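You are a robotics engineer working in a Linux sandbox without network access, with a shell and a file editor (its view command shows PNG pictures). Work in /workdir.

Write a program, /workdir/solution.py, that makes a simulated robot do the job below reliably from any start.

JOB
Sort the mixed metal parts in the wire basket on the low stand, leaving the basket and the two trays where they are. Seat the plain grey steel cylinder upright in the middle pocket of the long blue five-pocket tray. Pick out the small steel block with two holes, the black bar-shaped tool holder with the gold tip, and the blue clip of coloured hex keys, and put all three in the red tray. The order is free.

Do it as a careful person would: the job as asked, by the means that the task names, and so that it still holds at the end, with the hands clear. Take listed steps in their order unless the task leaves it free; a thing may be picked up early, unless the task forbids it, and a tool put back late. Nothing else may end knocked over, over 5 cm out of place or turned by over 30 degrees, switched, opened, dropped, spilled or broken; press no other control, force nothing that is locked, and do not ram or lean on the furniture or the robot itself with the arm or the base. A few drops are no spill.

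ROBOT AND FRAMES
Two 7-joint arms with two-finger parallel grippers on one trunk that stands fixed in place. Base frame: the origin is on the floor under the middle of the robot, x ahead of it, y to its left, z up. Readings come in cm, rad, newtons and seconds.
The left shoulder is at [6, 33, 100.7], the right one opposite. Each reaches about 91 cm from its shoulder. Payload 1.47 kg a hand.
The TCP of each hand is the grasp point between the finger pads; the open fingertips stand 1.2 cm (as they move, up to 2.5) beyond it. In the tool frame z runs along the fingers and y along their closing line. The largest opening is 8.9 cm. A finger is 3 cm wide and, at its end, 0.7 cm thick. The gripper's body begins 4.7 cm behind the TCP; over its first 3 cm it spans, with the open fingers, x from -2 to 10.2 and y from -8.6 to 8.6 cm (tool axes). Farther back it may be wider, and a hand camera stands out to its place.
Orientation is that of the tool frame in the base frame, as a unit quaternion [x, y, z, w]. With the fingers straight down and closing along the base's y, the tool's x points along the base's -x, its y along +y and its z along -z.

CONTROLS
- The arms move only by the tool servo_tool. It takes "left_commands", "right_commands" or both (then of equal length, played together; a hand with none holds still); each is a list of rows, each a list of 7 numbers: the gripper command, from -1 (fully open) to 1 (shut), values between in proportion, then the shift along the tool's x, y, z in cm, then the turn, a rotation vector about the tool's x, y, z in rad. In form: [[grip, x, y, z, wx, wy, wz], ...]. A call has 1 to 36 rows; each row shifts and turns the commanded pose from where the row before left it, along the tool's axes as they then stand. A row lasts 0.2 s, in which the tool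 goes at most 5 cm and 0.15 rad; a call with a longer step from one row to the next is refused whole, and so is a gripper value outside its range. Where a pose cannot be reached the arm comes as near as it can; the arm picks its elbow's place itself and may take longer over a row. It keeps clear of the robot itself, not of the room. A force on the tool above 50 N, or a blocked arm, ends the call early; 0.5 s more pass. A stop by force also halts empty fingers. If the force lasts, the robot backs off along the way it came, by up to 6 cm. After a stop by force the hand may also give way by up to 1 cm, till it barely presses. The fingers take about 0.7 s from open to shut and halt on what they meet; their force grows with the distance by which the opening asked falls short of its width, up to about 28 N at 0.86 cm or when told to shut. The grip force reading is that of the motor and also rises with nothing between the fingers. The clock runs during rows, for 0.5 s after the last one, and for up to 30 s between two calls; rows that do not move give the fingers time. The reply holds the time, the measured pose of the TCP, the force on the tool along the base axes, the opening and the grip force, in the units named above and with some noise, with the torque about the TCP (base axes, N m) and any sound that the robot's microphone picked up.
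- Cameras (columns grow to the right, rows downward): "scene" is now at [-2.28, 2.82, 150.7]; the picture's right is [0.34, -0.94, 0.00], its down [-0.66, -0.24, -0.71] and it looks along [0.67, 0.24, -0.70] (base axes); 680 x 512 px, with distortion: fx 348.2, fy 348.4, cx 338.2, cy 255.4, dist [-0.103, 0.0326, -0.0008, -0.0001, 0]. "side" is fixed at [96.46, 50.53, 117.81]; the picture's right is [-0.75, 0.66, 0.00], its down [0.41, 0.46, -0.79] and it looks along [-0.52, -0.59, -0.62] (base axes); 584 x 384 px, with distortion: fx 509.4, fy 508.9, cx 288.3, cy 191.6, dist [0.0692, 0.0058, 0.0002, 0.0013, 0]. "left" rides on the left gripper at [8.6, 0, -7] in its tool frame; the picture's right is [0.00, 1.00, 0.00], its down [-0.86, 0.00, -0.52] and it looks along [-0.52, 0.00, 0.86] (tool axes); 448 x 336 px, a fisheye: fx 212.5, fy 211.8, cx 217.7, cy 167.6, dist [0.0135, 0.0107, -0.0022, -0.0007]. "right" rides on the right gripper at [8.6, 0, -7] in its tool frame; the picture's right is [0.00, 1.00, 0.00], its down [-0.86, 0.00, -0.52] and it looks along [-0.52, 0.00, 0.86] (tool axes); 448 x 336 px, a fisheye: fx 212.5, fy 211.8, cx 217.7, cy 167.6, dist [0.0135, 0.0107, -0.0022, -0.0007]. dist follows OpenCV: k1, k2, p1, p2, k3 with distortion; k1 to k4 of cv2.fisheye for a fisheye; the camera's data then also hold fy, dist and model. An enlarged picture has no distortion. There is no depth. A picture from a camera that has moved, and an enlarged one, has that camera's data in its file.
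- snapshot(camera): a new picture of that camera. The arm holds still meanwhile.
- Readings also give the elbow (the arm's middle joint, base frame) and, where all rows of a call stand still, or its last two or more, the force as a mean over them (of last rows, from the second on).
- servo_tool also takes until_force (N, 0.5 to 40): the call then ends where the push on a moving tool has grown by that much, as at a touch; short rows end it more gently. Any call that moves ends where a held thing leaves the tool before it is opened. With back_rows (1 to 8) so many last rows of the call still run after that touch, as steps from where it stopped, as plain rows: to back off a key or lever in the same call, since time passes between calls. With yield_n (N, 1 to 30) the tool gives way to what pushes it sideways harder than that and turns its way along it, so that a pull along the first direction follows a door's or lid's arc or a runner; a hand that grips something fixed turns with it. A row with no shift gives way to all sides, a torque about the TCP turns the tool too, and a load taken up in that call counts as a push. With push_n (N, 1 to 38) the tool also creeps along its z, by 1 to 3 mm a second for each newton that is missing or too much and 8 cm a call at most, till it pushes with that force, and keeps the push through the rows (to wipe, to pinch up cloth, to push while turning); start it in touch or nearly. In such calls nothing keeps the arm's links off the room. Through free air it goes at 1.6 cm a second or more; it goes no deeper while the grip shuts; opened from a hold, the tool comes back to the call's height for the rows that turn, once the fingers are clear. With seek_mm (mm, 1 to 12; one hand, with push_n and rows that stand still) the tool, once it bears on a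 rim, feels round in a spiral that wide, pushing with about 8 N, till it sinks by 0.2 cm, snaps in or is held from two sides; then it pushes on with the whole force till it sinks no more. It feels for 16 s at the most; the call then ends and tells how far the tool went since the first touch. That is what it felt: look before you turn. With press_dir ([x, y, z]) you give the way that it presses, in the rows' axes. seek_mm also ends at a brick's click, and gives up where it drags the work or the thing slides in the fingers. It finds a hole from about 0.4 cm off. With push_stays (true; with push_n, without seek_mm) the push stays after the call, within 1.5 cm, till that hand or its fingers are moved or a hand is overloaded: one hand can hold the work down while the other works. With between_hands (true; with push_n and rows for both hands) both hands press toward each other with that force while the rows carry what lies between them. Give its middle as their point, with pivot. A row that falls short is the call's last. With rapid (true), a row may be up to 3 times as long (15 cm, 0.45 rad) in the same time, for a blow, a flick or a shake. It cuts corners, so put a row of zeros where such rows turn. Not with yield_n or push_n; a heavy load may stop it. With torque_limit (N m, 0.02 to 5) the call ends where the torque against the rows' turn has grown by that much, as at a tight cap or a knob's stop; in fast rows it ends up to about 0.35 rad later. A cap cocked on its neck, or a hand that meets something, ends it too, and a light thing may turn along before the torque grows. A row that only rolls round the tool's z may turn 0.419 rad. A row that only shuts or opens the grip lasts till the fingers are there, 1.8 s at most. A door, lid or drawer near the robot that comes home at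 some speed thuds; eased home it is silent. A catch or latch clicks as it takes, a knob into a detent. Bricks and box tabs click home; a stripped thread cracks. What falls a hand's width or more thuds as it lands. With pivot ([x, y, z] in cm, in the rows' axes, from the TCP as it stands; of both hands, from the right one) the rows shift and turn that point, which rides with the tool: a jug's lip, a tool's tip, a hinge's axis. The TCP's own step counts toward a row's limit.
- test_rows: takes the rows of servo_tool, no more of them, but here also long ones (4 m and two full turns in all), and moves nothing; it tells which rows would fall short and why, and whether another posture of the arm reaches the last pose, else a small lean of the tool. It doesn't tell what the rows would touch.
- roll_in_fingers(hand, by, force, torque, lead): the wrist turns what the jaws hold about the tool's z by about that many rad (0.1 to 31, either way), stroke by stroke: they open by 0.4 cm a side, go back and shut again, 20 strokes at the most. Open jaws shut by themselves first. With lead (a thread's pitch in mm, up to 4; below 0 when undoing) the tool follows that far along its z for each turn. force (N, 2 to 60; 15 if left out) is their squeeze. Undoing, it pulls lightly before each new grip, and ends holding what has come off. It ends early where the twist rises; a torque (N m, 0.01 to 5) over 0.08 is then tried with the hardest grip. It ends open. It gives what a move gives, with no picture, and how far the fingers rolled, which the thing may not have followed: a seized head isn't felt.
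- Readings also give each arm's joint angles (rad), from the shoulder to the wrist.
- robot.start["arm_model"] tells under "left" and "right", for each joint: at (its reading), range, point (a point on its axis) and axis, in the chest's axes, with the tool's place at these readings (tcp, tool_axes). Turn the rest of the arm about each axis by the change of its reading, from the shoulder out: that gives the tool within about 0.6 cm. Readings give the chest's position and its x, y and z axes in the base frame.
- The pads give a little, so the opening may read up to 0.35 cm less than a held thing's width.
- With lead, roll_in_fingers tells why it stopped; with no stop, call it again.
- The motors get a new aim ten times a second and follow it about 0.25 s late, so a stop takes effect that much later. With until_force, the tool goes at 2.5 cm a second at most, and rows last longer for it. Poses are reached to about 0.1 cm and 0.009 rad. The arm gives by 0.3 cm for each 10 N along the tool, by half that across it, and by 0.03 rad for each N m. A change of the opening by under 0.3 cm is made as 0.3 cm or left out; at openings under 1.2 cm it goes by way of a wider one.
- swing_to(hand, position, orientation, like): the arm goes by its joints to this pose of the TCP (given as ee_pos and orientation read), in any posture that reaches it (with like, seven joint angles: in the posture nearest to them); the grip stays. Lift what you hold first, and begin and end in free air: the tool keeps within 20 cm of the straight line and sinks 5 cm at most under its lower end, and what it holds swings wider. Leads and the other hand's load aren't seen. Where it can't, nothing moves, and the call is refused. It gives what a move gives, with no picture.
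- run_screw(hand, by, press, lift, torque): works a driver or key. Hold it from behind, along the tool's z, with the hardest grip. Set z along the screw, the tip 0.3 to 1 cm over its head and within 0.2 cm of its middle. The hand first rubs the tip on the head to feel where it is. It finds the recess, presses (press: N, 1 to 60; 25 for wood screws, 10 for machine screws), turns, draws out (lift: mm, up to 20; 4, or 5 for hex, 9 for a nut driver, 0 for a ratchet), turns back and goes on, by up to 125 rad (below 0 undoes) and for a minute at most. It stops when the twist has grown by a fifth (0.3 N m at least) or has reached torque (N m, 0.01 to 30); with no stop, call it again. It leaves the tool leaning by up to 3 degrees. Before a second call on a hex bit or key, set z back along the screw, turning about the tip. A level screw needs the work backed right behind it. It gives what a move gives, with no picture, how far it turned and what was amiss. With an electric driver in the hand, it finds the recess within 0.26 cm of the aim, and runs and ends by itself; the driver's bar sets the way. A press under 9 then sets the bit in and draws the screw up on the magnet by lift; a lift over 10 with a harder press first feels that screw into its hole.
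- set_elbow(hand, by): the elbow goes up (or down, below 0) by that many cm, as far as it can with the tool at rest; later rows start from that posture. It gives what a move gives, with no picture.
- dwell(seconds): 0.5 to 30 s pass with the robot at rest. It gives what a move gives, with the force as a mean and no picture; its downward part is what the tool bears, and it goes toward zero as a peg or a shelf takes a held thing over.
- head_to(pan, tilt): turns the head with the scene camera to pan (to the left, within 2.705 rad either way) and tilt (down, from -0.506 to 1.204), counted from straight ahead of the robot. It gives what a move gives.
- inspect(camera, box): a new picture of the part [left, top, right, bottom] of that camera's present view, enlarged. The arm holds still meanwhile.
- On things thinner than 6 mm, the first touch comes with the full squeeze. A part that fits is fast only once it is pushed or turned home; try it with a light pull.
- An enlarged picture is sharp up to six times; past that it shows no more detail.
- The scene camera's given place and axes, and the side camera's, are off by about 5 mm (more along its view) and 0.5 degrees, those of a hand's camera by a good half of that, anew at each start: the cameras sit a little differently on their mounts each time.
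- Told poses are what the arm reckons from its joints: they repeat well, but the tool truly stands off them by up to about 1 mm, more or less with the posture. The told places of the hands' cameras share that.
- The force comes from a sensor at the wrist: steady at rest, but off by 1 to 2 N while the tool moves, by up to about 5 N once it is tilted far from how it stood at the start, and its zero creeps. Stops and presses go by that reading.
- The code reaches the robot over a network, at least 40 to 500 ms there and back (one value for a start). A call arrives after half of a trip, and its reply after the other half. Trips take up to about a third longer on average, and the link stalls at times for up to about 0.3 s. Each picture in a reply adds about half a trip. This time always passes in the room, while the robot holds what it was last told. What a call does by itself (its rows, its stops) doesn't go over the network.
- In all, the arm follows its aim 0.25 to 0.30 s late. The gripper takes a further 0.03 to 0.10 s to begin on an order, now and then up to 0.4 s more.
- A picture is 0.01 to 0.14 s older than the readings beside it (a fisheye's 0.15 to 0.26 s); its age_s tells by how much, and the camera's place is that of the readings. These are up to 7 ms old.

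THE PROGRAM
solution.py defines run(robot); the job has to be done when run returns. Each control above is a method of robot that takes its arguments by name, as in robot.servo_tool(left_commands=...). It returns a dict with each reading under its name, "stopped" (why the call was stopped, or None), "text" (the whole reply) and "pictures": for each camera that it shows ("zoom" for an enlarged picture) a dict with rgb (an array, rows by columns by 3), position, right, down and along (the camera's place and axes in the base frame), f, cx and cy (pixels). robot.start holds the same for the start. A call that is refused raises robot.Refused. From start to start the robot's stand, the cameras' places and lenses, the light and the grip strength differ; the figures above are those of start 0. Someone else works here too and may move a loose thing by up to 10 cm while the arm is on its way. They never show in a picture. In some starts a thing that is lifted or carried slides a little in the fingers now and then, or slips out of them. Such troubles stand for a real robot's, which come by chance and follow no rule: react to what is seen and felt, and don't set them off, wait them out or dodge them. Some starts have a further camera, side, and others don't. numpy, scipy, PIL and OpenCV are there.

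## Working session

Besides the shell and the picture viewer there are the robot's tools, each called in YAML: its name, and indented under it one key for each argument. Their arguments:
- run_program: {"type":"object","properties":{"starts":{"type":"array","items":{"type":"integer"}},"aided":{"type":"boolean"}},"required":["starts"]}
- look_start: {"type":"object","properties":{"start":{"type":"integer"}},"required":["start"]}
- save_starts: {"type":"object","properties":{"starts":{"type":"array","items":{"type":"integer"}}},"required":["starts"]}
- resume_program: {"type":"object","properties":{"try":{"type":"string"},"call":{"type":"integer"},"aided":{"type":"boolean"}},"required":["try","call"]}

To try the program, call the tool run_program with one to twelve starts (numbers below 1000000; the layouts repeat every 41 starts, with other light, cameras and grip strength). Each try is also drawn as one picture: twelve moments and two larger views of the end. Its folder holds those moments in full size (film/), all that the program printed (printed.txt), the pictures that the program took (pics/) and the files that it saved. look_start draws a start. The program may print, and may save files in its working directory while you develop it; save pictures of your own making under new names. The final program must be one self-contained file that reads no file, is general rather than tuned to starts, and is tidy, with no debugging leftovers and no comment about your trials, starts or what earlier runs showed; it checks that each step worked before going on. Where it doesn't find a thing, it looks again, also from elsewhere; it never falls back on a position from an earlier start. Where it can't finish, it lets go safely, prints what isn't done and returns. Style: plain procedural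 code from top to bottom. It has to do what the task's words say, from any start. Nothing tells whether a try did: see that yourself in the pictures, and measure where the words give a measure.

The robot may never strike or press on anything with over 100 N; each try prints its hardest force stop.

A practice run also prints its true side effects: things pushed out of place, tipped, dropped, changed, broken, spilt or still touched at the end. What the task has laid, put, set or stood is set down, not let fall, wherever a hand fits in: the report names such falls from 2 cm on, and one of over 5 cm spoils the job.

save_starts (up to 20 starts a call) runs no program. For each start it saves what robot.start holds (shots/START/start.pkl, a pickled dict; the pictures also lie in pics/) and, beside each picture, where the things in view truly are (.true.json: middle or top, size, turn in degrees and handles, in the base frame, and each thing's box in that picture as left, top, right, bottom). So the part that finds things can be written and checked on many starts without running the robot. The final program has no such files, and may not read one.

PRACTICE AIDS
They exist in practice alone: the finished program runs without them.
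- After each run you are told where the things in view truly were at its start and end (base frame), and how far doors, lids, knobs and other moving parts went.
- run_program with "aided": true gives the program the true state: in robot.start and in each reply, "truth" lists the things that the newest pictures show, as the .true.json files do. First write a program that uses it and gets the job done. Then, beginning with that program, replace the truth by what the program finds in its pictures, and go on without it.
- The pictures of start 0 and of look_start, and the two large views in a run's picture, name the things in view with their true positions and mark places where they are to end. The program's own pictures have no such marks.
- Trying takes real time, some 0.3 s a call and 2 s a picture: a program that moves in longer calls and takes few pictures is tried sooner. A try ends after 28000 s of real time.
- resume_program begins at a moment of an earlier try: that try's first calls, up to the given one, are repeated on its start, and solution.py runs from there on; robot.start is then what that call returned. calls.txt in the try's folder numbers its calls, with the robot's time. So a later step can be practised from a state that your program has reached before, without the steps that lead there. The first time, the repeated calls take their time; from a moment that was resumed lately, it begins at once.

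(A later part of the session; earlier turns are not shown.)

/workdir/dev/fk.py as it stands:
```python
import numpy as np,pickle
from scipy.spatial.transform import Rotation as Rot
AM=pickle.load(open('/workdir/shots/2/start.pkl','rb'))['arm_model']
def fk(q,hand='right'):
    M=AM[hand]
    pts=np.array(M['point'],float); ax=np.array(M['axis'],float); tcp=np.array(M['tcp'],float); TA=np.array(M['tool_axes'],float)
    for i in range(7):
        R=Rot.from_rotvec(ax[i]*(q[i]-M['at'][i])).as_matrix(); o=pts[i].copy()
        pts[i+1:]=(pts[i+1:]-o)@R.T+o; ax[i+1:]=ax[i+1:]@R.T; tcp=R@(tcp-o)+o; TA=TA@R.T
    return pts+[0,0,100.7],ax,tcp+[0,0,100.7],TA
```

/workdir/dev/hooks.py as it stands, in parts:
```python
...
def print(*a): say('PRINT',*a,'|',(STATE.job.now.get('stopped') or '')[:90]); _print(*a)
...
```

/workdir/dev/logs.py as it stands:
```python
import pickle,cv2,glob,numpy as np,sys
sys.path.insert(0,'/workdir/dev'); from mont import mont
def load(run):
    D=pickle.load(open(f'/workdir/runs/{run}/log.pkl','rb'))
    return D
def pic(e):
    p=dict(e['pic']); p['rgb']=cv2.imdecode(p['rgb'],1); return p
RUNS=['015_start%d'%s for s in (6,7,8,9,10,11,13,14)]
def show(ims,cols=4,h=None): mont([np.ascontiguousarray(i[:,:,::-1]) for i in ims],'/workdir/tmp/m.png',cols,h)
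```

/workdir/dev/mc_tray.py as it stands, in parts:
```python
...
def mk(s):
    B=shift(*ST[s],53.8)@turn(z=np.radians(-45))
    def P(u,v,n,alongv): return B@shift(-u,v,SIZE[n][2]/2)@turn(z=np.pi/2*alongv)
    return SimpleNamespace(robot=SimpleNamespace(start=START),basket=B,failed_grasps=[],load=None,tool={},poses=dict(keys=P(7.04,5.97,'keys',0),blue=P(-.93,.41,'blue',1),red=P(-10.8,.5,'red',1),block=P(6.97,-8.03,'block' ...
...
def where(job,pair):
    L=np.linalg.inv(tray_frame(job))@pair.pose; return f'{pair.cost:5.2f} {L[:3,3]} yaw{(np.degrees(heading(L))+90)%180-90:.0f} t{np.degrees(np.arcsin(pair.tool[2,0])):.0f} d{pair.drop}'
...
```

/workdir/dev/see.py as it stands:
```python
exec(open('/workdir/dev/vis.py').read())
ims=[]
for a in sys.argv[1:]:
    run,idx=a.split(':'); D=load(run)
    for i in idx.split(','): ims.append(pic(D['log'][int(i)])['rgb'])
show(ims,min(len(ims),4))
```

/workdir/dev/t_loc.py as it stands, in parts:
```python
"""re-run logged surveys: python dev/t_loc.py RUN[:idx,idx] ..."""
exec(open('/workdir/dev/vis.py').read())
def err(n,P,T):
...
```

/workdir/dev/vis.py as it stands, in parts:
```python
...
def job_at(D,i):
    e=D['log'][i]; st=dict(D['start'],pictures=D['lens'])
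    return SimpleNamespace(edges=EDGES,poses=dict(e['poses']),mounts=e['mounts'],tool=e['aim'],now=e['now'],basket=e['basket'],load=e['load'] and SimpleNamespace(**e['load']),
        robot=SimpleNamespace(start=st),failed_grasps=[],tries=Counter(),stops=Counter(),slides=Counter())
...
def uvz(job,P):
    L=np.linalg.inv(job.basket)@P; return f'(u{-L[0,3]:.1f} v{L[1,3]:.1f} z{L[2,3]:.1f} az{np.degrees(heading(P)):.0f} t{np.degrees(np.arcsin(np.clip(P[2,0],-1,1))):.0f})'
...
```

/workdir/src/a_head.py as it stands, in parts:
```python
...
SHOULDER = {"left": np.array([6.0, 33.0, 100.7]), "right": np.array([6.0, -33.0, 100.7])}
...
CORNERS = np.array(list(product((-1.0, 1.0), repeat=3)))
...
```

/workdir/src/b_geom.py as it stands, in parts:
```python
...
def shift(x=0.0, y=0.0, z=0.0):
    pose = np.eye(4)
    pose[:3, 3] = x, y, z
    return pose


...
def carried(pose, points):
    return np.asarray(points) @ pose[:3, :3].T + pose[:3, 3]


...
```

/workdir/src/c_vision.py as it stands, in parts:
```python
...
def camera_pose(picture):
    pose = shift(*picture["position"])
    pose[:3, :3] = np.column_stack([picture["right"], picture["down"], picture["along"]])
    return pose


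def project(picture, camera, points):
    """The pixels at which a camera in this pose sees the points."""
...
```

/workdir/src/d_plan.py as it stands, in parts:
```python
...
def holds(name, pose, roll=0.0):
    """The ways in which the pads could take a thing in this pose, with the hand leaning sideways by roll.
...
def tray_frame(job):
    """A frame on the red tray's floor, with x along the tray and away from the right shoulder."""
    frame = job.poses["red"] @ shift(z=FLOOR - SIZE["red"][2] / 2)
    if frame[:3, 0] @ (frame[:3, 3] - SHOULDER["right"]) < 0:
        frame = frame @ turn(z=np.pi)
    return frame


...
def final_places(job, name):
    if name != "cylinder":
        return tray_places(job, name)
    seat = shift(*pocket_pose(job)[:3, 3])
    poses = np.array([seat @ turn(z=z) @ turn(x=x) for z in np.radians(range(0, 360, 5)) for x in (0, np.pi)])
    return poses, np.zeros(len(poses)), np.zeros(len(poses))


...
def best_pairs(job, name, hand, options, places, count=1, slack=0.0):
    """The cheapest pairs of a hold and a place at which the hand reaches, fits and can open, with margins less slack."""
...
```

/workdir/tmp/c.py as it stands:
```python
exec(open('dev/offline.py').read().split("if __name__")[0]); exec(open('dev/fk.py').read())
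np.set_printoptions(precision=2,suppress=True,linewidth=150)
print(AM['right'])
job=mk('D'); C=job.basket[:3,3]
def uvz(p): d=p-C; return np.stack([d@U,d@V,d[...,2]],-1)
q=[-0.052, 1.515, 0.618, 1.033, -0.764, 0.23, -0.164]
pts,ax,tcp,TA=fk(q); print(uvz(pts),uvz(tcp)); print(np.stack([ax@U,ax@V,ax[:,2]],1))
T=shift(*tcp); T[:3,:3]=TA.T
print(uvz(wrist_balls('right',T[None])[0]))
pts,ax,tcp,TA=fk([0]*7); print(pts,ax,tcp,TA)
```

```bash
cd /workdir; for s in 29 32; do echo == $s; grep -E "PRINT|STOP|!!|PLAN|SLIDE|SABOTAGE|lower|False|load #|aim|      blu" runs/022_start$s/notes.txt | sed -e 's/blu(u[^)]*) //' -e 's/cyl(u1[67][^)]*) //' -e 's/ | stopped.*//' | cut -c1-150; done
```

```text
== 29
  48.2      red(u-10.8 v0.4 z2.0 az45 t-0) key(u7.0 v5.9 z1.4 az135 t0) hol(u16.1 v-1.2 z1.0 az45 t0) blo(u7.0 v-8.2 z0.9 az45 t0)
  64.2      red(u-10.8 v0.4 z2.0 az45 t-0) key(u7.1 v5.9 z1.4 az135 t0) hol(u16.1 v-1.2 z1.0 az45 t0) blo(u7.0 v-8.1 z0.9 az45 t-0)
  64.2 PLAN keys left relay cost 0.39 pick (u7.3 v5.9 z3.5 az-45 t8) place (u8.5 v5.8 z3.5 az45 t8) drop 0.0 4s
 101.9     load #18 keys shift 0.11 swing 0 e0.18
 108.6     load #19 keys shift 0.04 swing 0 e0.20
 108.6     aim cost 0.04 of inf (u7.0 v4.1 z3.5 az45 t8) drop 0.0
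 117.1     lower 0.07
 137.1      red(u-10.8 v0.4 z2.0 az45 t0) key(u7.1 v4.6 z1.4 az-134 t0) hol(u16.1 v-1.2 z1.0 az45 t0) blo(u7.0 v-8.2 z0.9 az45 t0)
 137.1 PLAN keys right final cost 1.48 pick (u7.1 v-1.2 z3.7 az46 t35) place (u-10.4 v-2.9 z4.1 az41 t35) drop 0.0 3s
 165.7     load #25 keys shift 0.01 swing 0 e0.06
 176.9     load #27 keys shift 0.00 swing 0 e0.09
 176.9     aim cost -0.75 of 2.16 (u-10.4 v-3.1 z4.1 az41 t35) drop 0.0
 184.4     lower 0.02
 196.6      red(u-10.8 v0.4 z2.0 az45 t-0) key[ 2.5 -0.   1.4]0 hol(u16.1 v-1.2 z1.0 az45 t-0) blo(u7.0 v-8.2 z0.9 az45 t-0)
 196.6 SLIDE keys ('right', '(u-9.6 v-2.7 z4.6 az45 t35)', '7.5>3.9')
 237.9      red(u-10.6 v0.4 z2.0 az45 t0) key[2.8 1.1 1.4]0 hol(u16.2 v-1.2 z1.0 az45 t0) blo(u7.1 v-8.2 z0.9 az45 t0)
 237.9 SLIDE keys ('right', '(u-9.3 v-2.7 z4.1 az45 t35)', '7.2>3.9')
 278.0      red(u-10.4 v0.4 z2.0 az45 t0) key[2.8 1.3 1.4]-0 hol(u16.2 v-1.2 z1.0 az45 t-0) blo(u7.1 v-8.2 z0.9 az46 t-0)
 278.0 SLIDE keys ('right', '(u-8.9 v-2.4 z4.6 az45 t35)', '6.8>3.9')
 316.1      red(u-10.2 v0.5 z2.0 az45 t0) key[2.8 1.4 1.4]0 hol(u16.2 v-1.2 z1.0 az45 t0) blo(u7.1 v-8.2 z0.9 az46 t-0)
 316.1 PLAN block left relay cost 0.55 pick (u7.1 v-8.0 z3.3 az46 t-0) place (u7.0 v-4.3 z3.3 az45 t-0) drop 0.0 2s
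 349.1     load #48 block shift 0.01 swing 0 e0.20
 353.8     load #49 block shift 0.03 swing 0 e0.16
 353.8     aim cost 0.11 of inf (u7.0 v-4.3 z3.3 az45 t0) drop 0.0
 361.3     lower 0.02
 380.3      red(u-10.2 v0.5 z2.0 az45 t0) key[2.8 1.4 1.4]-0 hol(u16.3 v-1.2 z1.0 az45 t0) blo(u7.1 v-4.3 z0.9 az46 t-0)
 380.3 PLAN block right final cost 0.50 pick (u7.1 v-4.9 z3.3 az46 t27) place (u-11.2 v-5.1 z3.7 az40 t27) drop 0.0 2s
 406.3    STOP stopped in row 4 (right hand): the held thing left the tool; the commanded pose is now the measured one
 407.6 PRINT Trouble: the steel block has slipped from the fingers
 428.2      red(u-10.2 v0.5 z2.0 az45 t0) key[2.8 1.4 1.4]0 hol(u16.2 v-1.2 z1.0 az45 t0) blo(u7.0 v-4.2 z0.9 az43 t0)
 428.2 PLAN block right final cost 0.50 pick (u7.0 v-4.8 z3.3 az43 t27) place (u-11.2 v-5.1 z3.7 az40 t27) drop 0.0 2s
 456.3     load #60 block shift 0.01 swing 0 e0.08
 466.8     load #62 block shift 0.00 swing 0 e0.13
 466.8     aim cost -0.51 of 2.12 (u-11.2 v-5.1 z3.6 az40 t27) drop 0.0
 472.0     lower 1.17
 473.6     load #64 block shift 0.03 swing 0 e0.05
 473.6     aim cost -0.70 of 2.12 (u-11.1 v-5.0 z3.6 az40 t27) drop 0.0
 480.2     lower 0.27
 492.6      red(u-10.2 v0.7 z2.0 az45 t-0) key[2.8 1.4 1.4]-0 hol(u16.3 v-1.2 z1.0 az45 t0) blo[-4.9 -0.9  0.9]0
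 492.6 SLIDE block ('right', '(u-7.8 v-5.1 z3.6 az45 t27)', '0.0>0.0')
 535.8      red(u-10.5 v0.6 z2.0 az46 t0) key[2.8 1.4 1.4]0 hol(u16.2 v-1.2 z1.0 az45 t0) blo[-4.7 -2.9  0.9]0
 535.8 PLAN holder left relay cost 0.50 pick (u16.2 v-1.0 z3.4 az-135 t0) place (u11.5 v1.7 z3.4 az-135 t0) drop 0.0 6s
 572.7     load #75 holder shift 0.04 swing 0 e0.15
 578.8     load #76 holder shift 0.01 swing 0 e0.13
 578.8     aim cost 0.16 of inf (u11.5 v1.8 z3.4 az-135 t-0) drop 0.0
 586.0     lower 0.02
 605.7      red(u-10.5 v0.6 z2.0 az46 t0) key[2.8 1.4 1.4]-0 hol(u11.5 v1.5 z1.0 az45 t0) blo[-4.7 -2.9  0.9]0
 605.7 PLAN holder right final cost 5.26 pick (u11.5 v-2.7 z3.3 az45 t35) place (u-11.0 v-4.2 z6.0 az38 t25) drop 0.0 4s
 633.9     load #82 holder shift 0.03 swing 0 e0.05
 645.8     load #84 holder shift 0.13 swing 0 e0.10
 645.8     aim cost 3.40 of 6.00 (u-11.0 v-4.1 z6.0 az38 t25) drop 0.0
 654.1     lower 0.22
 666.4      red(u-10.5 v0.6 z2.0 az46 t-0) key[2.9 1.6 1.4]0 hol[-0.6 -0.6  2.5]-10 blo[-4.7 -3.   0.9]0
 666.4 PLAN cylinder left final cost 0.63 pick (u17.3 v7.8 z5.2 az45 t27) place (u-0.8 v0.3 z5.6 az15 t27) drop 0.0 2s
 699.4     load #90 cylinder shift 0.01 swing 0 e0.10
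 710.0     load #92 cylinder shift 0.01 swing 0 e0.04
 710.0     aim cost 0.00 of 3.00 (u-0.7 v0.2 z5.6 az15 t27) drop 0.0
 715.2     lower 0.01
 735.0      red(u-10.5 v0.5 z2.0 az46 t0) cyl(u-0.7 v0.3 z3.4 az-80 t0) key[2.9 1.6 1.4]0 hol[-0.6 -0.7  2.4]-10 blo[-4.7 -3.   0.9]0
 746.3 PRINT All four parts are in their places. | 
== 32
  48.0      red(u-11.0 v0.4 z2.0 az45 t0) key(u6.9 v6.0 z1.4 az135 t0) hol(u16.0 v-1.0 z1.0 az45 t0) blo(u6.9 v-8.0 z0.9 az45 t-0)
  63.5      red(u-11.0 v0.4 z2.0 az45 t0) key(u6.9 v6.0 z1.4 az135 t0) hol(u16.0 v-1.0 z1.0 az45 t0) blo(u6.9 v-8.0 z0.9 az45 t-0)
  63.5 PLAN keys left relay cost 0.39 pick (u7.1 v6.0 z3.5 az-45 t8) place (u7.0 v4.2 z3.5 az45 t8) drop 0.0 4s
  98.7     load #18 keys shift 0.05 swing 0 e0.12
 105.4     load #19 keys shift 0.08 swing 0 e0.16
 105.4     aim cost 0.05 of inf (u7.0 v4.2 z3.5 az45 t8) drop 0.0
 113.3     lower 0.08
 132.6      red(u-11.0 v0.4 z2.0 az45 t0) key(u7.0 v4.5 z1.4 az-135 t0) hol(u16.0 v-1.0 z1.0 az45 t0) blo(u6.9 v-8.0 z0.9 az45 t0)
 132.6 PLAN keys right final cost 1.07 pick (u7.0 v-0.9 z3.7 az45 t35) place (u-10.6 v-2.4 z4.1 az41 t35) drop 0.0 3s
 163.0     load #25 keys shift 0.19 swing 0 e0.08
 174.0     load #27 keys shift 0.05 swing 0 e0.13
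 174.0     aim cost -0.57 of 2.28 (u-10.6 v-2.5 z4.1 az45 t35) drop 0.0
 181.6     lower 0.00
 193.7      red(u-11.0 v0.4 z2.0 az45 t0) key[2.5 0.4 1.4]0 hol(u16.0 v-1.0 z1.0 az45 t0) blo(u6.9 v-8.0 z0.9 az45 t0)
 193.7 SLIDE keys ('right', '(u-9.4 v-2.7 z3.6 az45 t35)', '6.7>3.9')
 232.6      red(u-10.8 v0.5 z2.0 az45 t0) key[2.9 1.8 1.4]0 hol(u16.1 v-1.1 z1.0 az45 t0) blo(u7.0 v-8.0 z0.9 az45 t-0)
 232.6 SLIDE keys ('right', '(u-8.9 v-2.3 z4.1 az45 t35)', '5.9>3.9')
 271.3      red(u-10.8 v0.5 z2.0 az44 t-0) key[2.8 2.4 1.4]0 hol(u16.1 v-1.0 z1.0 az45 t-0) blo(u7.0 v-8.0 z0.9 az45 t0)
 271.3 PLAN block left relay cost 0.54 pick (u7.0 v-7.8 z3.3 az45 t0) place (u7.0 v-4.3 z3.3 az45 t-0) drop 0.0 2s
 304.3     load #43 block shift 0.04 swing 0 e0.04
 308.9     load #44 block shift 0.02 swing 0 e0.08
 308.9     aim cost 0.11 of inf (u7.0 v-4.4 z3.3 az45 t0) drop 0.0
 316.3     lower 0.02
 335.3      red(u-10.8 v0.5 z2.0 az44 t0) key[2.8 2.4 1.4]0 hol(u16.1 v-1.0 z1.0 az45 t0) blo(u7.0 v-4.6 z0.9 az45 t-0)
 335.3 PLAN block right final cost 0.44 pick (u7.0 v-5.2 z3.3 az45 t27) place (u-11.7 v-5.1 z3.7 az39 t27) drop 0.0 2s
 363.1     load #50 block shift 0.00 swing 0 e0.12
 363.1    STOP stopped in row 3 (right hand): the held thing left the tool; the commanded pose is now the measured one
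 365.1 PRINT Trouble: the steel block has slipped from the fingers
 383.9      red(u-10.8 v0.5 z2.0 az44 t-0) key[2.8 2.4 1.4]0 hol(u16.1 v-1.0 z1.0 az45 t0) blo(u5.7 v-5.6 z0.9 az48 t-0)
 383.9 PLAN block right final cost 1.78 pick (u5.7 v-6.2 z3.2 az48 t23) place (u-11.2 v-5.1 z3.6 az39 t23) drop 0.0 2s
 411.8     load #56 block shift 0.05 swing 0 e0.02
 422.2     load #58 block shift 0.02 swing 0 e0.11
 422.2     aim cost 0.71 of 3.52 (u-11.7 v-5.0 z4.2 az39 t23) drop 0.6
 429.4     lower -0.02
 441.5      red(u-10.8 v0.4 z2.0 az44 t0) key[2.7 2.4 1.4]0 hol(u16.1 v-1.0 z1.0 az45 t-0) blo[-4.7 -1.   0.9]-0
 441.5 SLIDE block ('right', '(u-8.4 v-5.0 z3.6 az44 t27)', '0.0>0.0')
 485.7      red(u-11.1 v0.4 z2.0 az46 t0) key[2.8 2.4 1.4]0 hol(u16.0 v-1.0 z1.0 az45 t0) blo[-4.5 -2.9  0.9]-0
 485.7 PLAN holder left relay cost 0.49 pick (u16.0 v-0.8 z3.4 az-135 t-0) place (u11.5 v1.7 z3.4 az-135 t0) drop 0.0 6s
 523.1     load #69 holder shift 0.02 swing 0 e0.18
 529.4     load #70 holder shift 0.07 swing 0 e0.12
 529.4     aim cost 0.16 of inf (u11.5 v1.7 z3.3 az-135 t-0) drop 0.0
 536.2     lower 0.15
 556.8      red(u-11.1 v0.4 z2.0 az46 t0) key[2.8 2.4 1.4]0 hol(u11.6 v1.7 z1.0 az45 t0) blo[-4.6 -2.9  0.9]-0
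 556.8 PLAN holder right final cost 3.06 pick (u11.6 v-2.5 z3.3 az45 t35) place (u-11.5 v-5.1 z5.4 az42 t25) drop 0.0 5s
 587.4     load #76 holder shift 0.02 swing 0 e0.02
 589.4    STOP stopped in row 5 (right hand): the held thing left the tool; the commanded pose is now the measured one
 594.9 PRINT Trouble: the tool holder has slipped from the fingers
 613.9      red(u-11.1 v0.4 z2.0 az46 t0) key[2.8 2.3 1.4]0 hol(u2.9 v-1.1 z2.5 az107 t-12) blo[-4.6 -2.9  0.9]-0
 613.9 PLAN holder left relay cost 0.59 pick (u3.6 v-0.9 z4.8 az-73 t12) place (u8.6 v1.7 z3.4 az-105 t-0) drop 0.0 4s
 648.1     load #82 holder shift 0.03 swing 0 **[ 0.   -0.23  0.29] a65 t12/95
 653.6     load #83 holder shift 0.08 swing 0 **[-0.03 -0.32  0.26] a19 t0/91
 653.6     aim cost 0.19 of inf (u8.6 v1.6 z3.3 az-105 t-0) drop 0.0
 660.4     lower 0.19
 679.4      red(u-11.1 v0.4 z2.0 az46 t0) key[2.8 2.4 1.4]0 hol(u8.5 v1.6 z1.0 az75 t0) blo[-4.5 -2.9  0.9]0
 679.4 PLAN holder right final cost 3.12 pick (u6.5 v-2.1 z3.3 az75 t35) place (u-11.5 v-5.1 z5.4 az42 t25) drop 0.0 4s
 709.5     load #89 holder shift 0.07 swing 0 **[0.29 0.07 3.48] a-39 t0/90
 709.5    STOP stopped in row 1 (right hand): the held thing left the tool; the commanded pose is now the measured one
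 711.0 PRINT Trouble: the tool holder has slipped from the fingers
 730.5      red(u-11.2 v0.4 z2.0 az46 t-0) key[2.8 2.4 1.4]0 hol(u8.5 v1.6 z1.0 az75 t-0) blo[-4.5 -2.9  0.9]0
 730.5 PLAN holder right final cost 3.14 pick (u6.4 v-2.0 z3.3 az75 t35) place (u-11.7 v-5.1 z5.4 az46 t25) drop 0.0 4s
 758.8     load #95 holder shift 0.06 swing 0 **[ 0.08 -0.16  0.1 ] a62 t0/90
 769.2     load #97 holder shift 0.00 swing 0 **[-0.07 -0.14  0.04] a-90 t10/90
 769.2     aim cost 0.98 of 3.87 (u-11.7 v-5.0 z5.4 az46 t25) drop 0.0
 777.2     lower -0.02
 789.5      red(u-10.9 v0.4 z2.0 az47 t-0) key[2.7 2.4 1.4]-0 hol[-2.3 -0.5  1. ]0 blo[-4.5 -2.9  0.9]-0
 789.5 PLAN cylinder left final cost 0.57 pick (u17.0 v7.9 z5.1 az-45 t19) place (u-0.9 v0.4 z5.5 az-37 t19) drop 0.0 2s
 821.0     load #103 cylinder shift 2.82 swing 1 **[ 0.06 -0.21  0.3 ] a0 t0/0
 822.6     lower 3.18
 825.9 PRINT Trouble: the steel cylinder has slid in the fingers | 
 845.6      red(u-11.1 v0.3 z2.0 az47 t0) key[2.7 2.4 1.4]0 hol[-1.9 -0.5  1. ]0 blo[-4.5 -2.9  0.9]0
 845.6 PLAN cylinder left final cost 0.59 pick (u17.0 v7.8 z5.1 az-45 t19) place (u-1.1 v0.3 z5.5 az-37 t19) drop 0.0 2s
 875.9     load #109 cylinder shift 0.07 swing 0 e0.05
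 886.5     load #111 cylinder shift 0.38 swing 0 e0.10
 886.5     aim cost 0.00 of 3.00 (u-1.3 v0.2 z5.9 az-37 t19) drop 0.0
 891.6     lower 0.09
 910.8      red(u-11.0 v0.2 z2.0 az47 t0) cyl(u-1.1 v0.2 z3.4 az-37 t0) key[2.7 2.3 1.4]0 hol[-1.9 -0.5  1. ]0 blo[-4.5 -2.9  0.9]0
 921.9 PRINT All four parts are in their places. | 
```

```bash
cd /workdir; export OMP_NUM_THREADS=1; cat > dev/ends.py <<'EOF'
"""last survey's view of the trays for each run"""
exec(open('/workdir/dev/vis.py').read())
ims=[]
for run in sys.argv[1:]:
    D=load(run); k=[i for i,e in enumerate(D['log']) if e['tag']=='survey'][-1]; e=D['log'][k-1]; job=job_at(D,k); p=pic(e)
    px=project(p,camera_pose(p),carried(job.poses['red'],CORNERS*[10,7,2]+[0,0,0])); px=np.r_[px,project(p,camera_pose(p),carried(job.poses['blue'],CORNERS*[3,3,6]))]
    c=(px.min(0)+px.max(0))/2; im=cv2.getRectSubPix(p['rgb'],(260,260),tuple(map(float,c))); im=cv2.resize(im,None,fx=1.4,fy=1.4,interpolation=cv2.INTER_CUBIC)
    cv2.putText(im,run[9:],(5,22),0,.8,(255,255,0),2); ims.append(im)
show(ims,4)
EOF
python3 dev/ends.py $(for s in $(seq 29 40); do echo 022_start$s; done)
```

```text
(no output)
```

View /workdir/tmp/m.png

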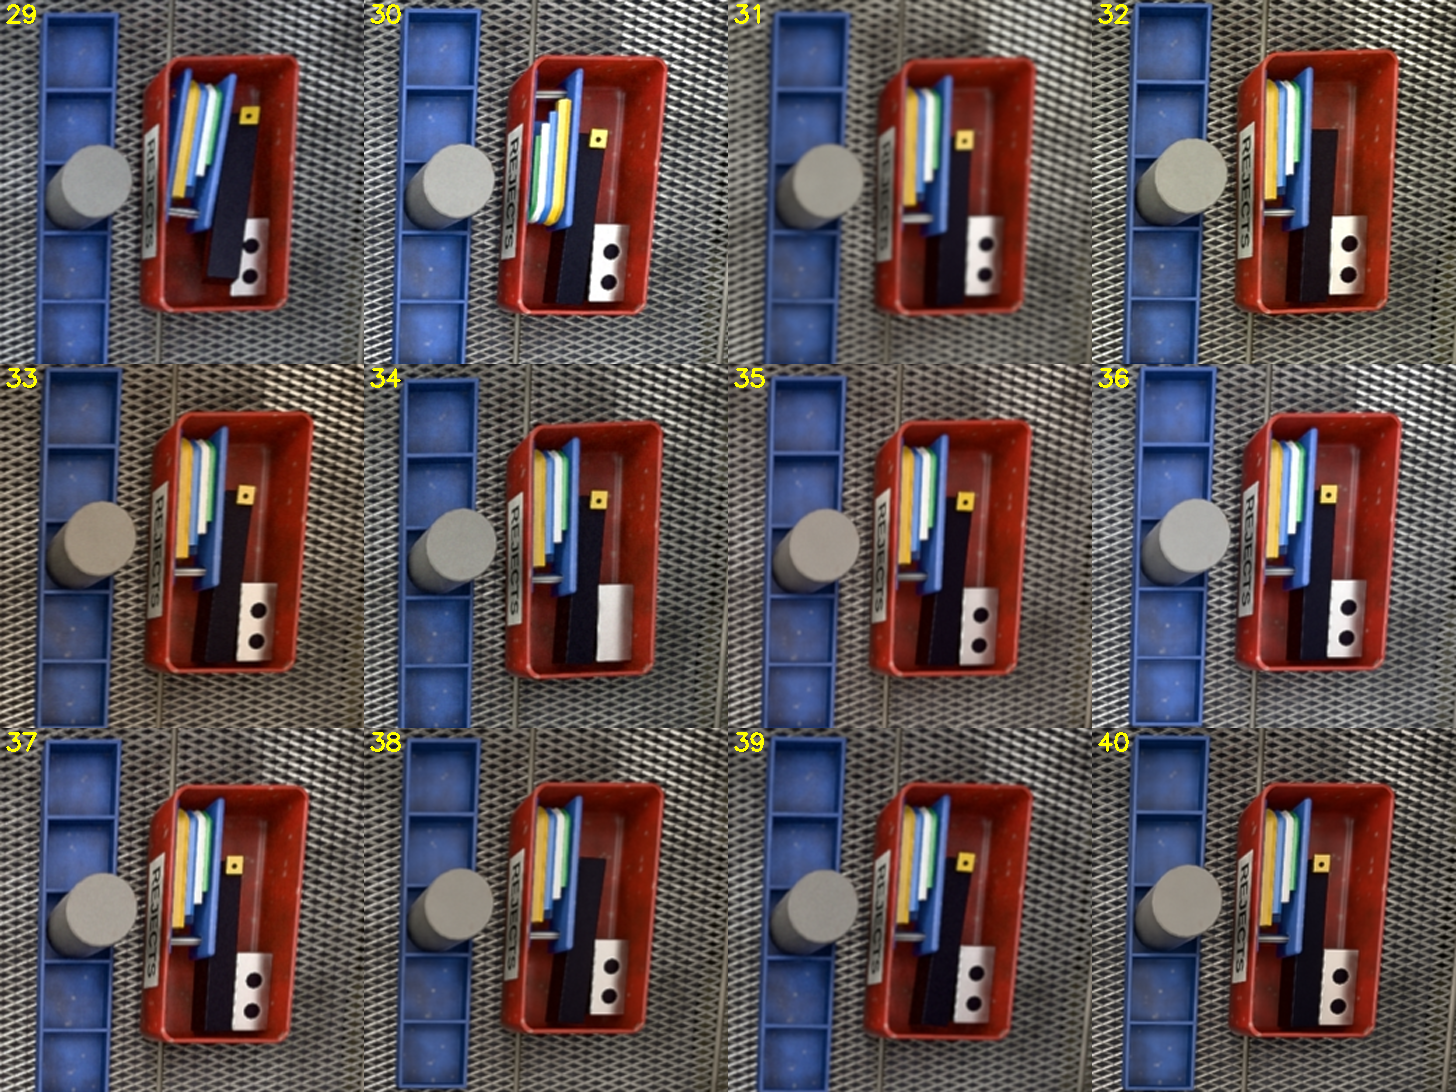

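```bash
cd /workdir; export OMP_NUM_THREADS=1; awk '$0 ~ /./' runs/022_start29/calls.txt | sed -n 72,92p | cut -c1-260; python3 dev/see.py 022_start29:32,33,37,38,42,43; grep -hE "SLIDE keys" -A2 runs/022_start3[246]/notes.txt runs/019_start22/notes.txt | grep -E "SLIDE|remeasure.*keys" | cut -c1-120
```

```text
72 137.4 s inspect
73 152.5 s servo_tool
74 154.2 s servo_tool
75 156.8 s servo_tool
76 159.1 s servo_tool
77 159.2 s inspect
78 162.7 s servo_tool
79 164.3 s servo_tool
80 165.7 s servo_tool
81 165.8 s inspect
82 168.2 s servo_tool
83 176.9 s servo_tool
84 177.0 s inspect
85 178.2 s inspect
86 182.0 s servo_tool
87 184.4 s servo_tool
88 185.9 s servo_tool
89 187.8 s servo_tool
90 190.8 s servo_tool
91 192.5 s servo_tool
92 192.6 s inspect
 193.7 SLIDE keys ('right', '(u-9.4 v-2.7 z3.6 az45 t35)', '6.7>3.9')
 212.3     remeasure #32 keys True 0.73 **[ 1.22  1.16 -0.05] a-0 t0/0
 232.6 SLIDE keys ('right', '(u-8.9 v-2.3 z4.1 az45 t35)', '5.9>3.9')
 251.8     remeasure #37 keys True 0.64 **[ 1.5   1.13 -0.05] a0 t0/0
 210.8 SLIDE keys ('right', '(u-9.3 v-2.7 z4.1 az45 t35)', '6.7>3.9')
 232.5     remeasure #32 keys True 0.73 **[ 1.09  0.95 -0.09] a0 t0/0
 213.6 SLIDE keys ('right', '(u-9.3 v-2.4 z4.6 az45 t35)', '6.7>3.9')
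 235.5     remeasure #32 keys True 0.74 **[1.29 1.36 0.01] a0 t0/0
 257.6 SLIDE keys ('right', '(u-8.7 v-2.5 z3.6 az45 t35)', '6.0>3.9')
 278.7     remeasure #37 keys True 0.62 **[1.5  1.17 0.01] a-0 t0/0
 241.6 SLIDE keys ('right', '(u-9.2 v-2.8 z3.6 az45 t35)', '6.6>3.9')
 261.5     remeasure #36 keys True 0.86 e0.01
```

View /workdir/tmp/m.png

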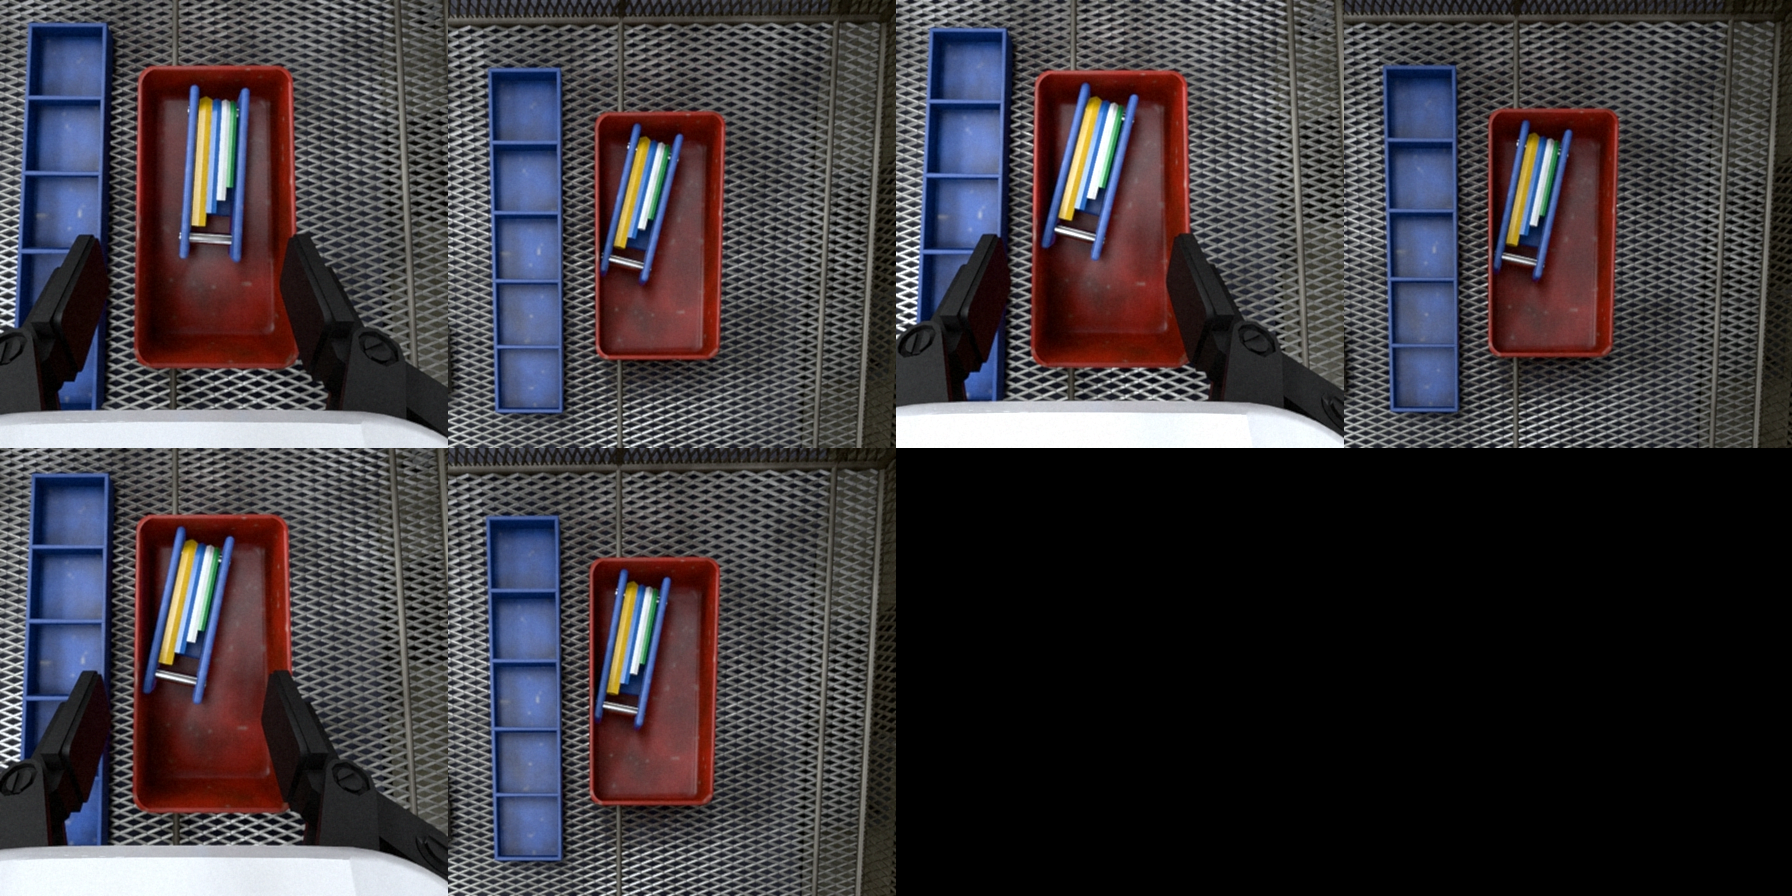

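```bash
cd /workdir; export OMP_NUM_THREADS=1; cat dev/mc_tray.py; cat > tmp/b.py <<'EOF'
exec(open('/workdir/dev/mc_tray.py').read().split("if __name__")[0])
rng=np.random.default_rng(0)
for kx in (1.9,2.2,2.5,2.8):
    job=mk('C'); F=tray_frame(job)
    job.poses['keys']=F@shift(kx,2.4,1.4)
    for name in ('block','holder'):
        ideal=[p for h in SHOULDER for p in best_pairs(job,name,h,holds(name,job.poses[name]),final_places(job,name))]
        p=min(ideal,key=lambda p:p.cost); print(kx,name,'%.2f'%p.cost,where(job,p),uvz(job,p.tool),flush=True)
        job.poses['block']=F@shift(-4.7,-2.9,.9)
EOF
python3 tmp/b.py
```

```text
exec(open('/workdir/dev/vis.py').read())
ST={'A':(66.96,3.07),'B':(74.03,-4.0),'C':(74.03,3.07),'D':(70.495,-.465)}
START=pickle.load(open('/workdir/shots/2/start.pkl','rb'))
def mk(s):
    B=shift(*ST[s],53.8)@turn(z=np.radians(-45))
    def P(u,v,n,alongv): return B@shift(-u,v,SIZE[n][2]/2)@turn(z=np.pi/2*alongv)
    return SimpleNamespace(robot=SimpleNamespace(start=START),basket=B,failed_grasps=[],load=None,tool={},poses=dict(keys=P(7.04,5.97,'keys',0),blue=P(-.93,.41,'blue',1),red=P(-10.8,.5,'red',1),block=P(6.97,-8.03,'block',1),cylinder=P(16.97,8,'cylinder',0),holder=P(15.98,-1.0,'holder',1)))
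rng=np.random.default_rng(1)
def jit(P,s,a): return nudged(P,np.r_[rng.normal(0,s,2),0,0,0,rng.normal(0,np.radians(a))])
def where(job,pair):
    L=np.linalg.inv(tray_frame(job))@pair.pose; return f'{pair.cost:5.2f} {L[:3,3]} yaw{(np.degrees(heading(L))+90)%180-90:.0f} t{np.degrees(np.arcsin(pair.tool[2,0])):.0f} d{pair.drop}'
if __name__=='__main__':
 for s in sys.argv[1]:
  for name in sys.argv[2].split(','):
   for k in range(int(sys.argv[3])):
    job=mk(s); job.basket=jit(job.basket,.2,.3); job.poses['red']=jit(job.poses['red'],.2,.7); F=tray_frame(job)
    if name!='keys': job.poses['keys']=jit(F@shift(rng.uniform(2.3,2.6) if s in'BC' else 2.8,2.35,1.4),.07,.7)
    if name=='holder': job.poses['block']=jit(F@shift(-4.85,-2.85,.9),.07,.7)
    t0=time.time(); line=f'{s} {name} '
    for r in range(3):
        pair,stops=plan_part(job,name,.7*(r+1)**2)
        if stops is None: break
        job.poses[name]=jit(pair.pose,.2,1); line+='relay '
    line+=where(job,pair); g=pair.grasp; tool=pair.tool; job.tool[pair.hand]=tool
    held=shift(*(tool[:3,:3].T@(unit(tool[:3,0]*[1,1,0])*rng.normal(0,.15))))@g.held
    job.load=SimpleNamespace(name=name,hand=pair.hand,held=held,taken=g.held,width=g.width)
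    E=jit(job.poses['red'],.15,.4)@np.linalg.inv(job.poses['red'])
    for n in ('red','keys','block'):
        if n!=name and is_over(job,'red',job.poses[n]) or n=='red': job.poses[n]=jit(E@job.poses[n],.04,.3)
    try: line+=' -> '+where(job,aim_at(job,tray_places(job,name),99))
    except Trouble: line+=' -> NONE'
    print(line,'%.0fs'%(time.time()-t0),flush=True)
1.9 block 1.80  1.80 [-5.  -1.   1.5] yaw0 t23 d0.6 (u-11.8 v-5.9 z4.2 az45 t23)
1.9 holder 2.71  2.71 [-1.8  -0.51  2.03] yaw0 t25 d0.0 (u-11.3 v-5.0 z5.4 az45 t25)
2.2 block 0.81  0.81 [-5.  -1.   0.9] yaw-5 t23 d0.0 (u-11.7 v-5.5 z3.6 az40 t23)
2.2 holder 2.71  2.71 [-1.8  -0.51  2.03] yaw0 t25 d0.0 (u-11.3 v-5.0 z5.4 az45 t25)
2.5 block 0.57  0.57 [-5.  -1.   0.9] yaw-5 t27 d0.0 (u-11.7 v-5.1 z3.7 az40 t27)
2.5 holder 2.71  2.71 [-1.8  -0.51  2.03] yaw0 t25 d0.0 (u-11.3 v-5.0 z5.4 az45 t25)
2.8 block 0.36  0.36 [-5.  -1.   0.9] yaw-5 t27 d0.0 (u-11.7 v-5.1 z3.7 az40 t27)
2.8 holder 2.71  2.71 [-1.8  -0.51  2.03] yaw0 t25 d0.0 (u-11.3 v-5.0 z5.4 az45 t25)
```

```bash
cd /workdir; export OMP_NUM_THREADS=1; (python3 dev/mc_tray.py C keys 8 > tmp/o1.txt &  sed 's/^rng=np/TRAY_YAW["keys"]=[0,4]\nrng=np/' dev/mc_tray.py > tmp/c.py; python3 tmp/c.py C keys 8 > tmp/o2.txt; wait); cat tmp/o1.txt; echo; cat tmp/o2.txt
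```

```text
C keys relay  0.93 [ 2.55 -0.    1.4 ] yaw-4 t35 d0.0 -> -0.78 [2.55 0.5  1.4 ] yaw0 t35 d0.0 6s
C keys relay  1.04 [2.55 0.   1.4 ] yaw-4 t35 d0.0 -> -0.26 [2.55 0.   1.4 ] yaw-4 t35 d0.0 6s
C keys relay  1.13 [ 2.55 -0.    1.4 ] yaw-4 t35 d0.0 -> -0.52 [2.55 0.5  1.4 ] yaw0 t35 d0.0 6s
C keys relay  0.97 [ 2.55 -0.    1.4 ] yaw-4 t35 d0.0 -> -0.92 [2.55 0.5  1.4 ] yaw0 t35 d0.0 6s
C keys relay  1.19 [2.55 0.   1.4 ] yaw-4 t35 d0.0 -> -0.61 [2.55 0.5  1.4 ] yaw0 t35 d0.0 6s
C keys relay  0.96 [ 2.55 -0.    1.4 ] yaw-4 t35 d0.0 -> -0.70 [2.55 0.5  1.4 ] yaw0 t35 d0.0 6s
C keys relay  1.20 [2.55 0.   1.4 ] yaw-4 t35 d0.0 -> -0.57 [2.55 0.   1.4 ] yaw-4 t35 d0.0 6s
C keys relay  1.10 [2.55 0.   1.4 ] yaw-4 t35 d0.0 -> -0.54 [2.55 0.   1.4 ] yaw-4 t35 d0.0 5s

C keys relay  0.97 [2.55 0.5  1.4 ] yaw0 t35 d0.0 -> -0.79 [2.55 0.5  1.4 ] yaw0 t35 d0.0 5s
C keys relay  1.24 [2.55 0.5  1.4 ] yaw0 t35 d0.0 -> -0.79 [2.55 0.5  1.4 ] yaw0 t35 d0.0 5s
C keys relay  1.45 [2.35 0.5  1.4 ] yaw0 t35 d0.0 -> -0.53 [2.55 0.5  1.4 ] yaw0 t35 d0.0 5s
C keys relay  1.00 [2.55 0.5  1.4 ] yaw0 t35 d0.0 -> -0.93 [2.55 0.5  1.4 ] yaw0 t35 d0.0 5s
C keys relay  1.78 [2.35 0.5  1.4 ] yaw0 t35 d0.0 -> -0.62 [2.55 0.5  1.4 ] yaw0 t35 d0.0 5s
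C keys relay  1.01 [2.55 0.5  1.4 ] yaw0 t35 d0.0 -> -0.70 [2.55 0.5  1.4 ] yaw0 t35 d0.0 5s
C keys relay  2.15 [2.55 0.5  2.  ] yaw0 t35 d0.6 -> NONE 5s
C keys relay  2.26 [2.55 0.5  2.  ] yaw0 t35 d0.6 -> -0.52 [2.55 0.5  1.4 ] yaw0 t35 d0.0 5s
```

```bash
cd /workdir; for f in runs/01[6-9]_*/notes.txt runs/022_*/notes.txt; do awk -v f=$f '/PLAN/{plan=$0} /slipped|slid in/{flag=1; msg=$0} /      blu/{ if(flag){ n=substr(plan,index(plan,"PLAN")+5,3); m=match($0,n"[(\\[][^])]*[])]"); split(plan,a," "); split(msg,b," "); print f, a[3],a[5],a[9],a[10], "t+" b[1]-a[1], (msg~/slid in/?"slid":"out"), "->", substr($0,RSTART,RLENGTH); flag=0}}' $f; done; ls -d runs/01[6-9]_*/notes.txt runs/022_*/notes.txt | wc -l
```

```text
runs/017_start16/notes.txt keys final (u9.0 v2.5 t+33.7 out -> key(u8.6 v3.3 z1.4 az-166 t-0)
runs/017_start16/notes.txt keys final (u9.1 v2.4 t+37.9 out -> key(u6.2 v2.2 z1.4 az-151 t0)
runs/017_start16/notes.txt block final (u7.0 v-8.4 t+33.9 out -> blo(u6.8 v-8.4 z0.9 az46 t-0)
runs/017_start17/notes.txt block final (u7.1 v-5.0 t+34.3 out -> blo(u6.8 v-4.2 z0.9 az46 t-0)
runs/019_start19/notes.txt keys final (u6.9 v4.3 t+40 out -> key(u7.1 v6.4 z1.4 az45 t0)
runs/019_start19/notes.txt keys final (u7.1 v4.6 t+36 out -> key(u7.1 v6.4 z1.4 az45 t0)
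runs/019_start19/notes.txt block final (u7.0 v-7.7 t+34.2 out -> blo(u7.0 v-7.9 z0.9 az46 t0)
runs/019_start21/notes.txt holder final (u16.1 v-4.8 t+30.9 out -> hol(u16.0 v-1.2 z1.0 az46 t-0)
runs/019_start21/notes.txt cylinder final (u17.1 v8.0 t+32 out -> cyl(u17.1 v7.6 z3.0 az-55 t0)
runs/022_start29/notes.txt block final (u7.1 v-4.9 t+27.3 out -> blo(u7.0 v-4.2 z0.9 az43 t0)
runs/022_start32/notes.txt block final (u7.0 v-5.2 t+29.8 out -> blo(u5.7 v-5.6 z0.9 az48 t-0)
runs/022_start32/notes.txt holder final (u11.6 v-2.5 t+38.1 out -> hol(u2.9 v-1.1 z2.5 az107 t-12)
runs/022_start32/notes.txt holder final (u6.5 v-2.1 t+31.6 out -> hol(u8.5 v1.6 z1.0 az75 t-0)
runs/022_start32/notes.txt cylinder final (u17.0 v7.9 t+36.4 slid -> cyl(u17.0 v7.8 z3.0 az-48 t-0)
runs/022_start34/notes.txt keys relay (u7.2 v5.8 t+52.2 out -> key(u7.0 v4.6 z1.4 az-136 t-0)
runs/022_start34/notes.txt block final (u6.9 v-5.0 t+34.6 out -> blo(u7.4 v-4.5 z0.9 az-152 t0)
runs/022_start38/notes.txt keys final (u6.9 v4.4 t+33 out -> key(u6.9 v5.1 z1.4 az-126 t-0)
runs/022_start38/notes.txt holder final (u16.1 v-5.4 t+34.5 out -> hol(u7.9 v-5.1 z1.0 az67 t0)
runs/022_start38/notes.txt holder relay (u8.0 v-4.9 t+37.8 out -> hol(u8.3 v-5.2 z1.0 az68 t-0)
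22
```

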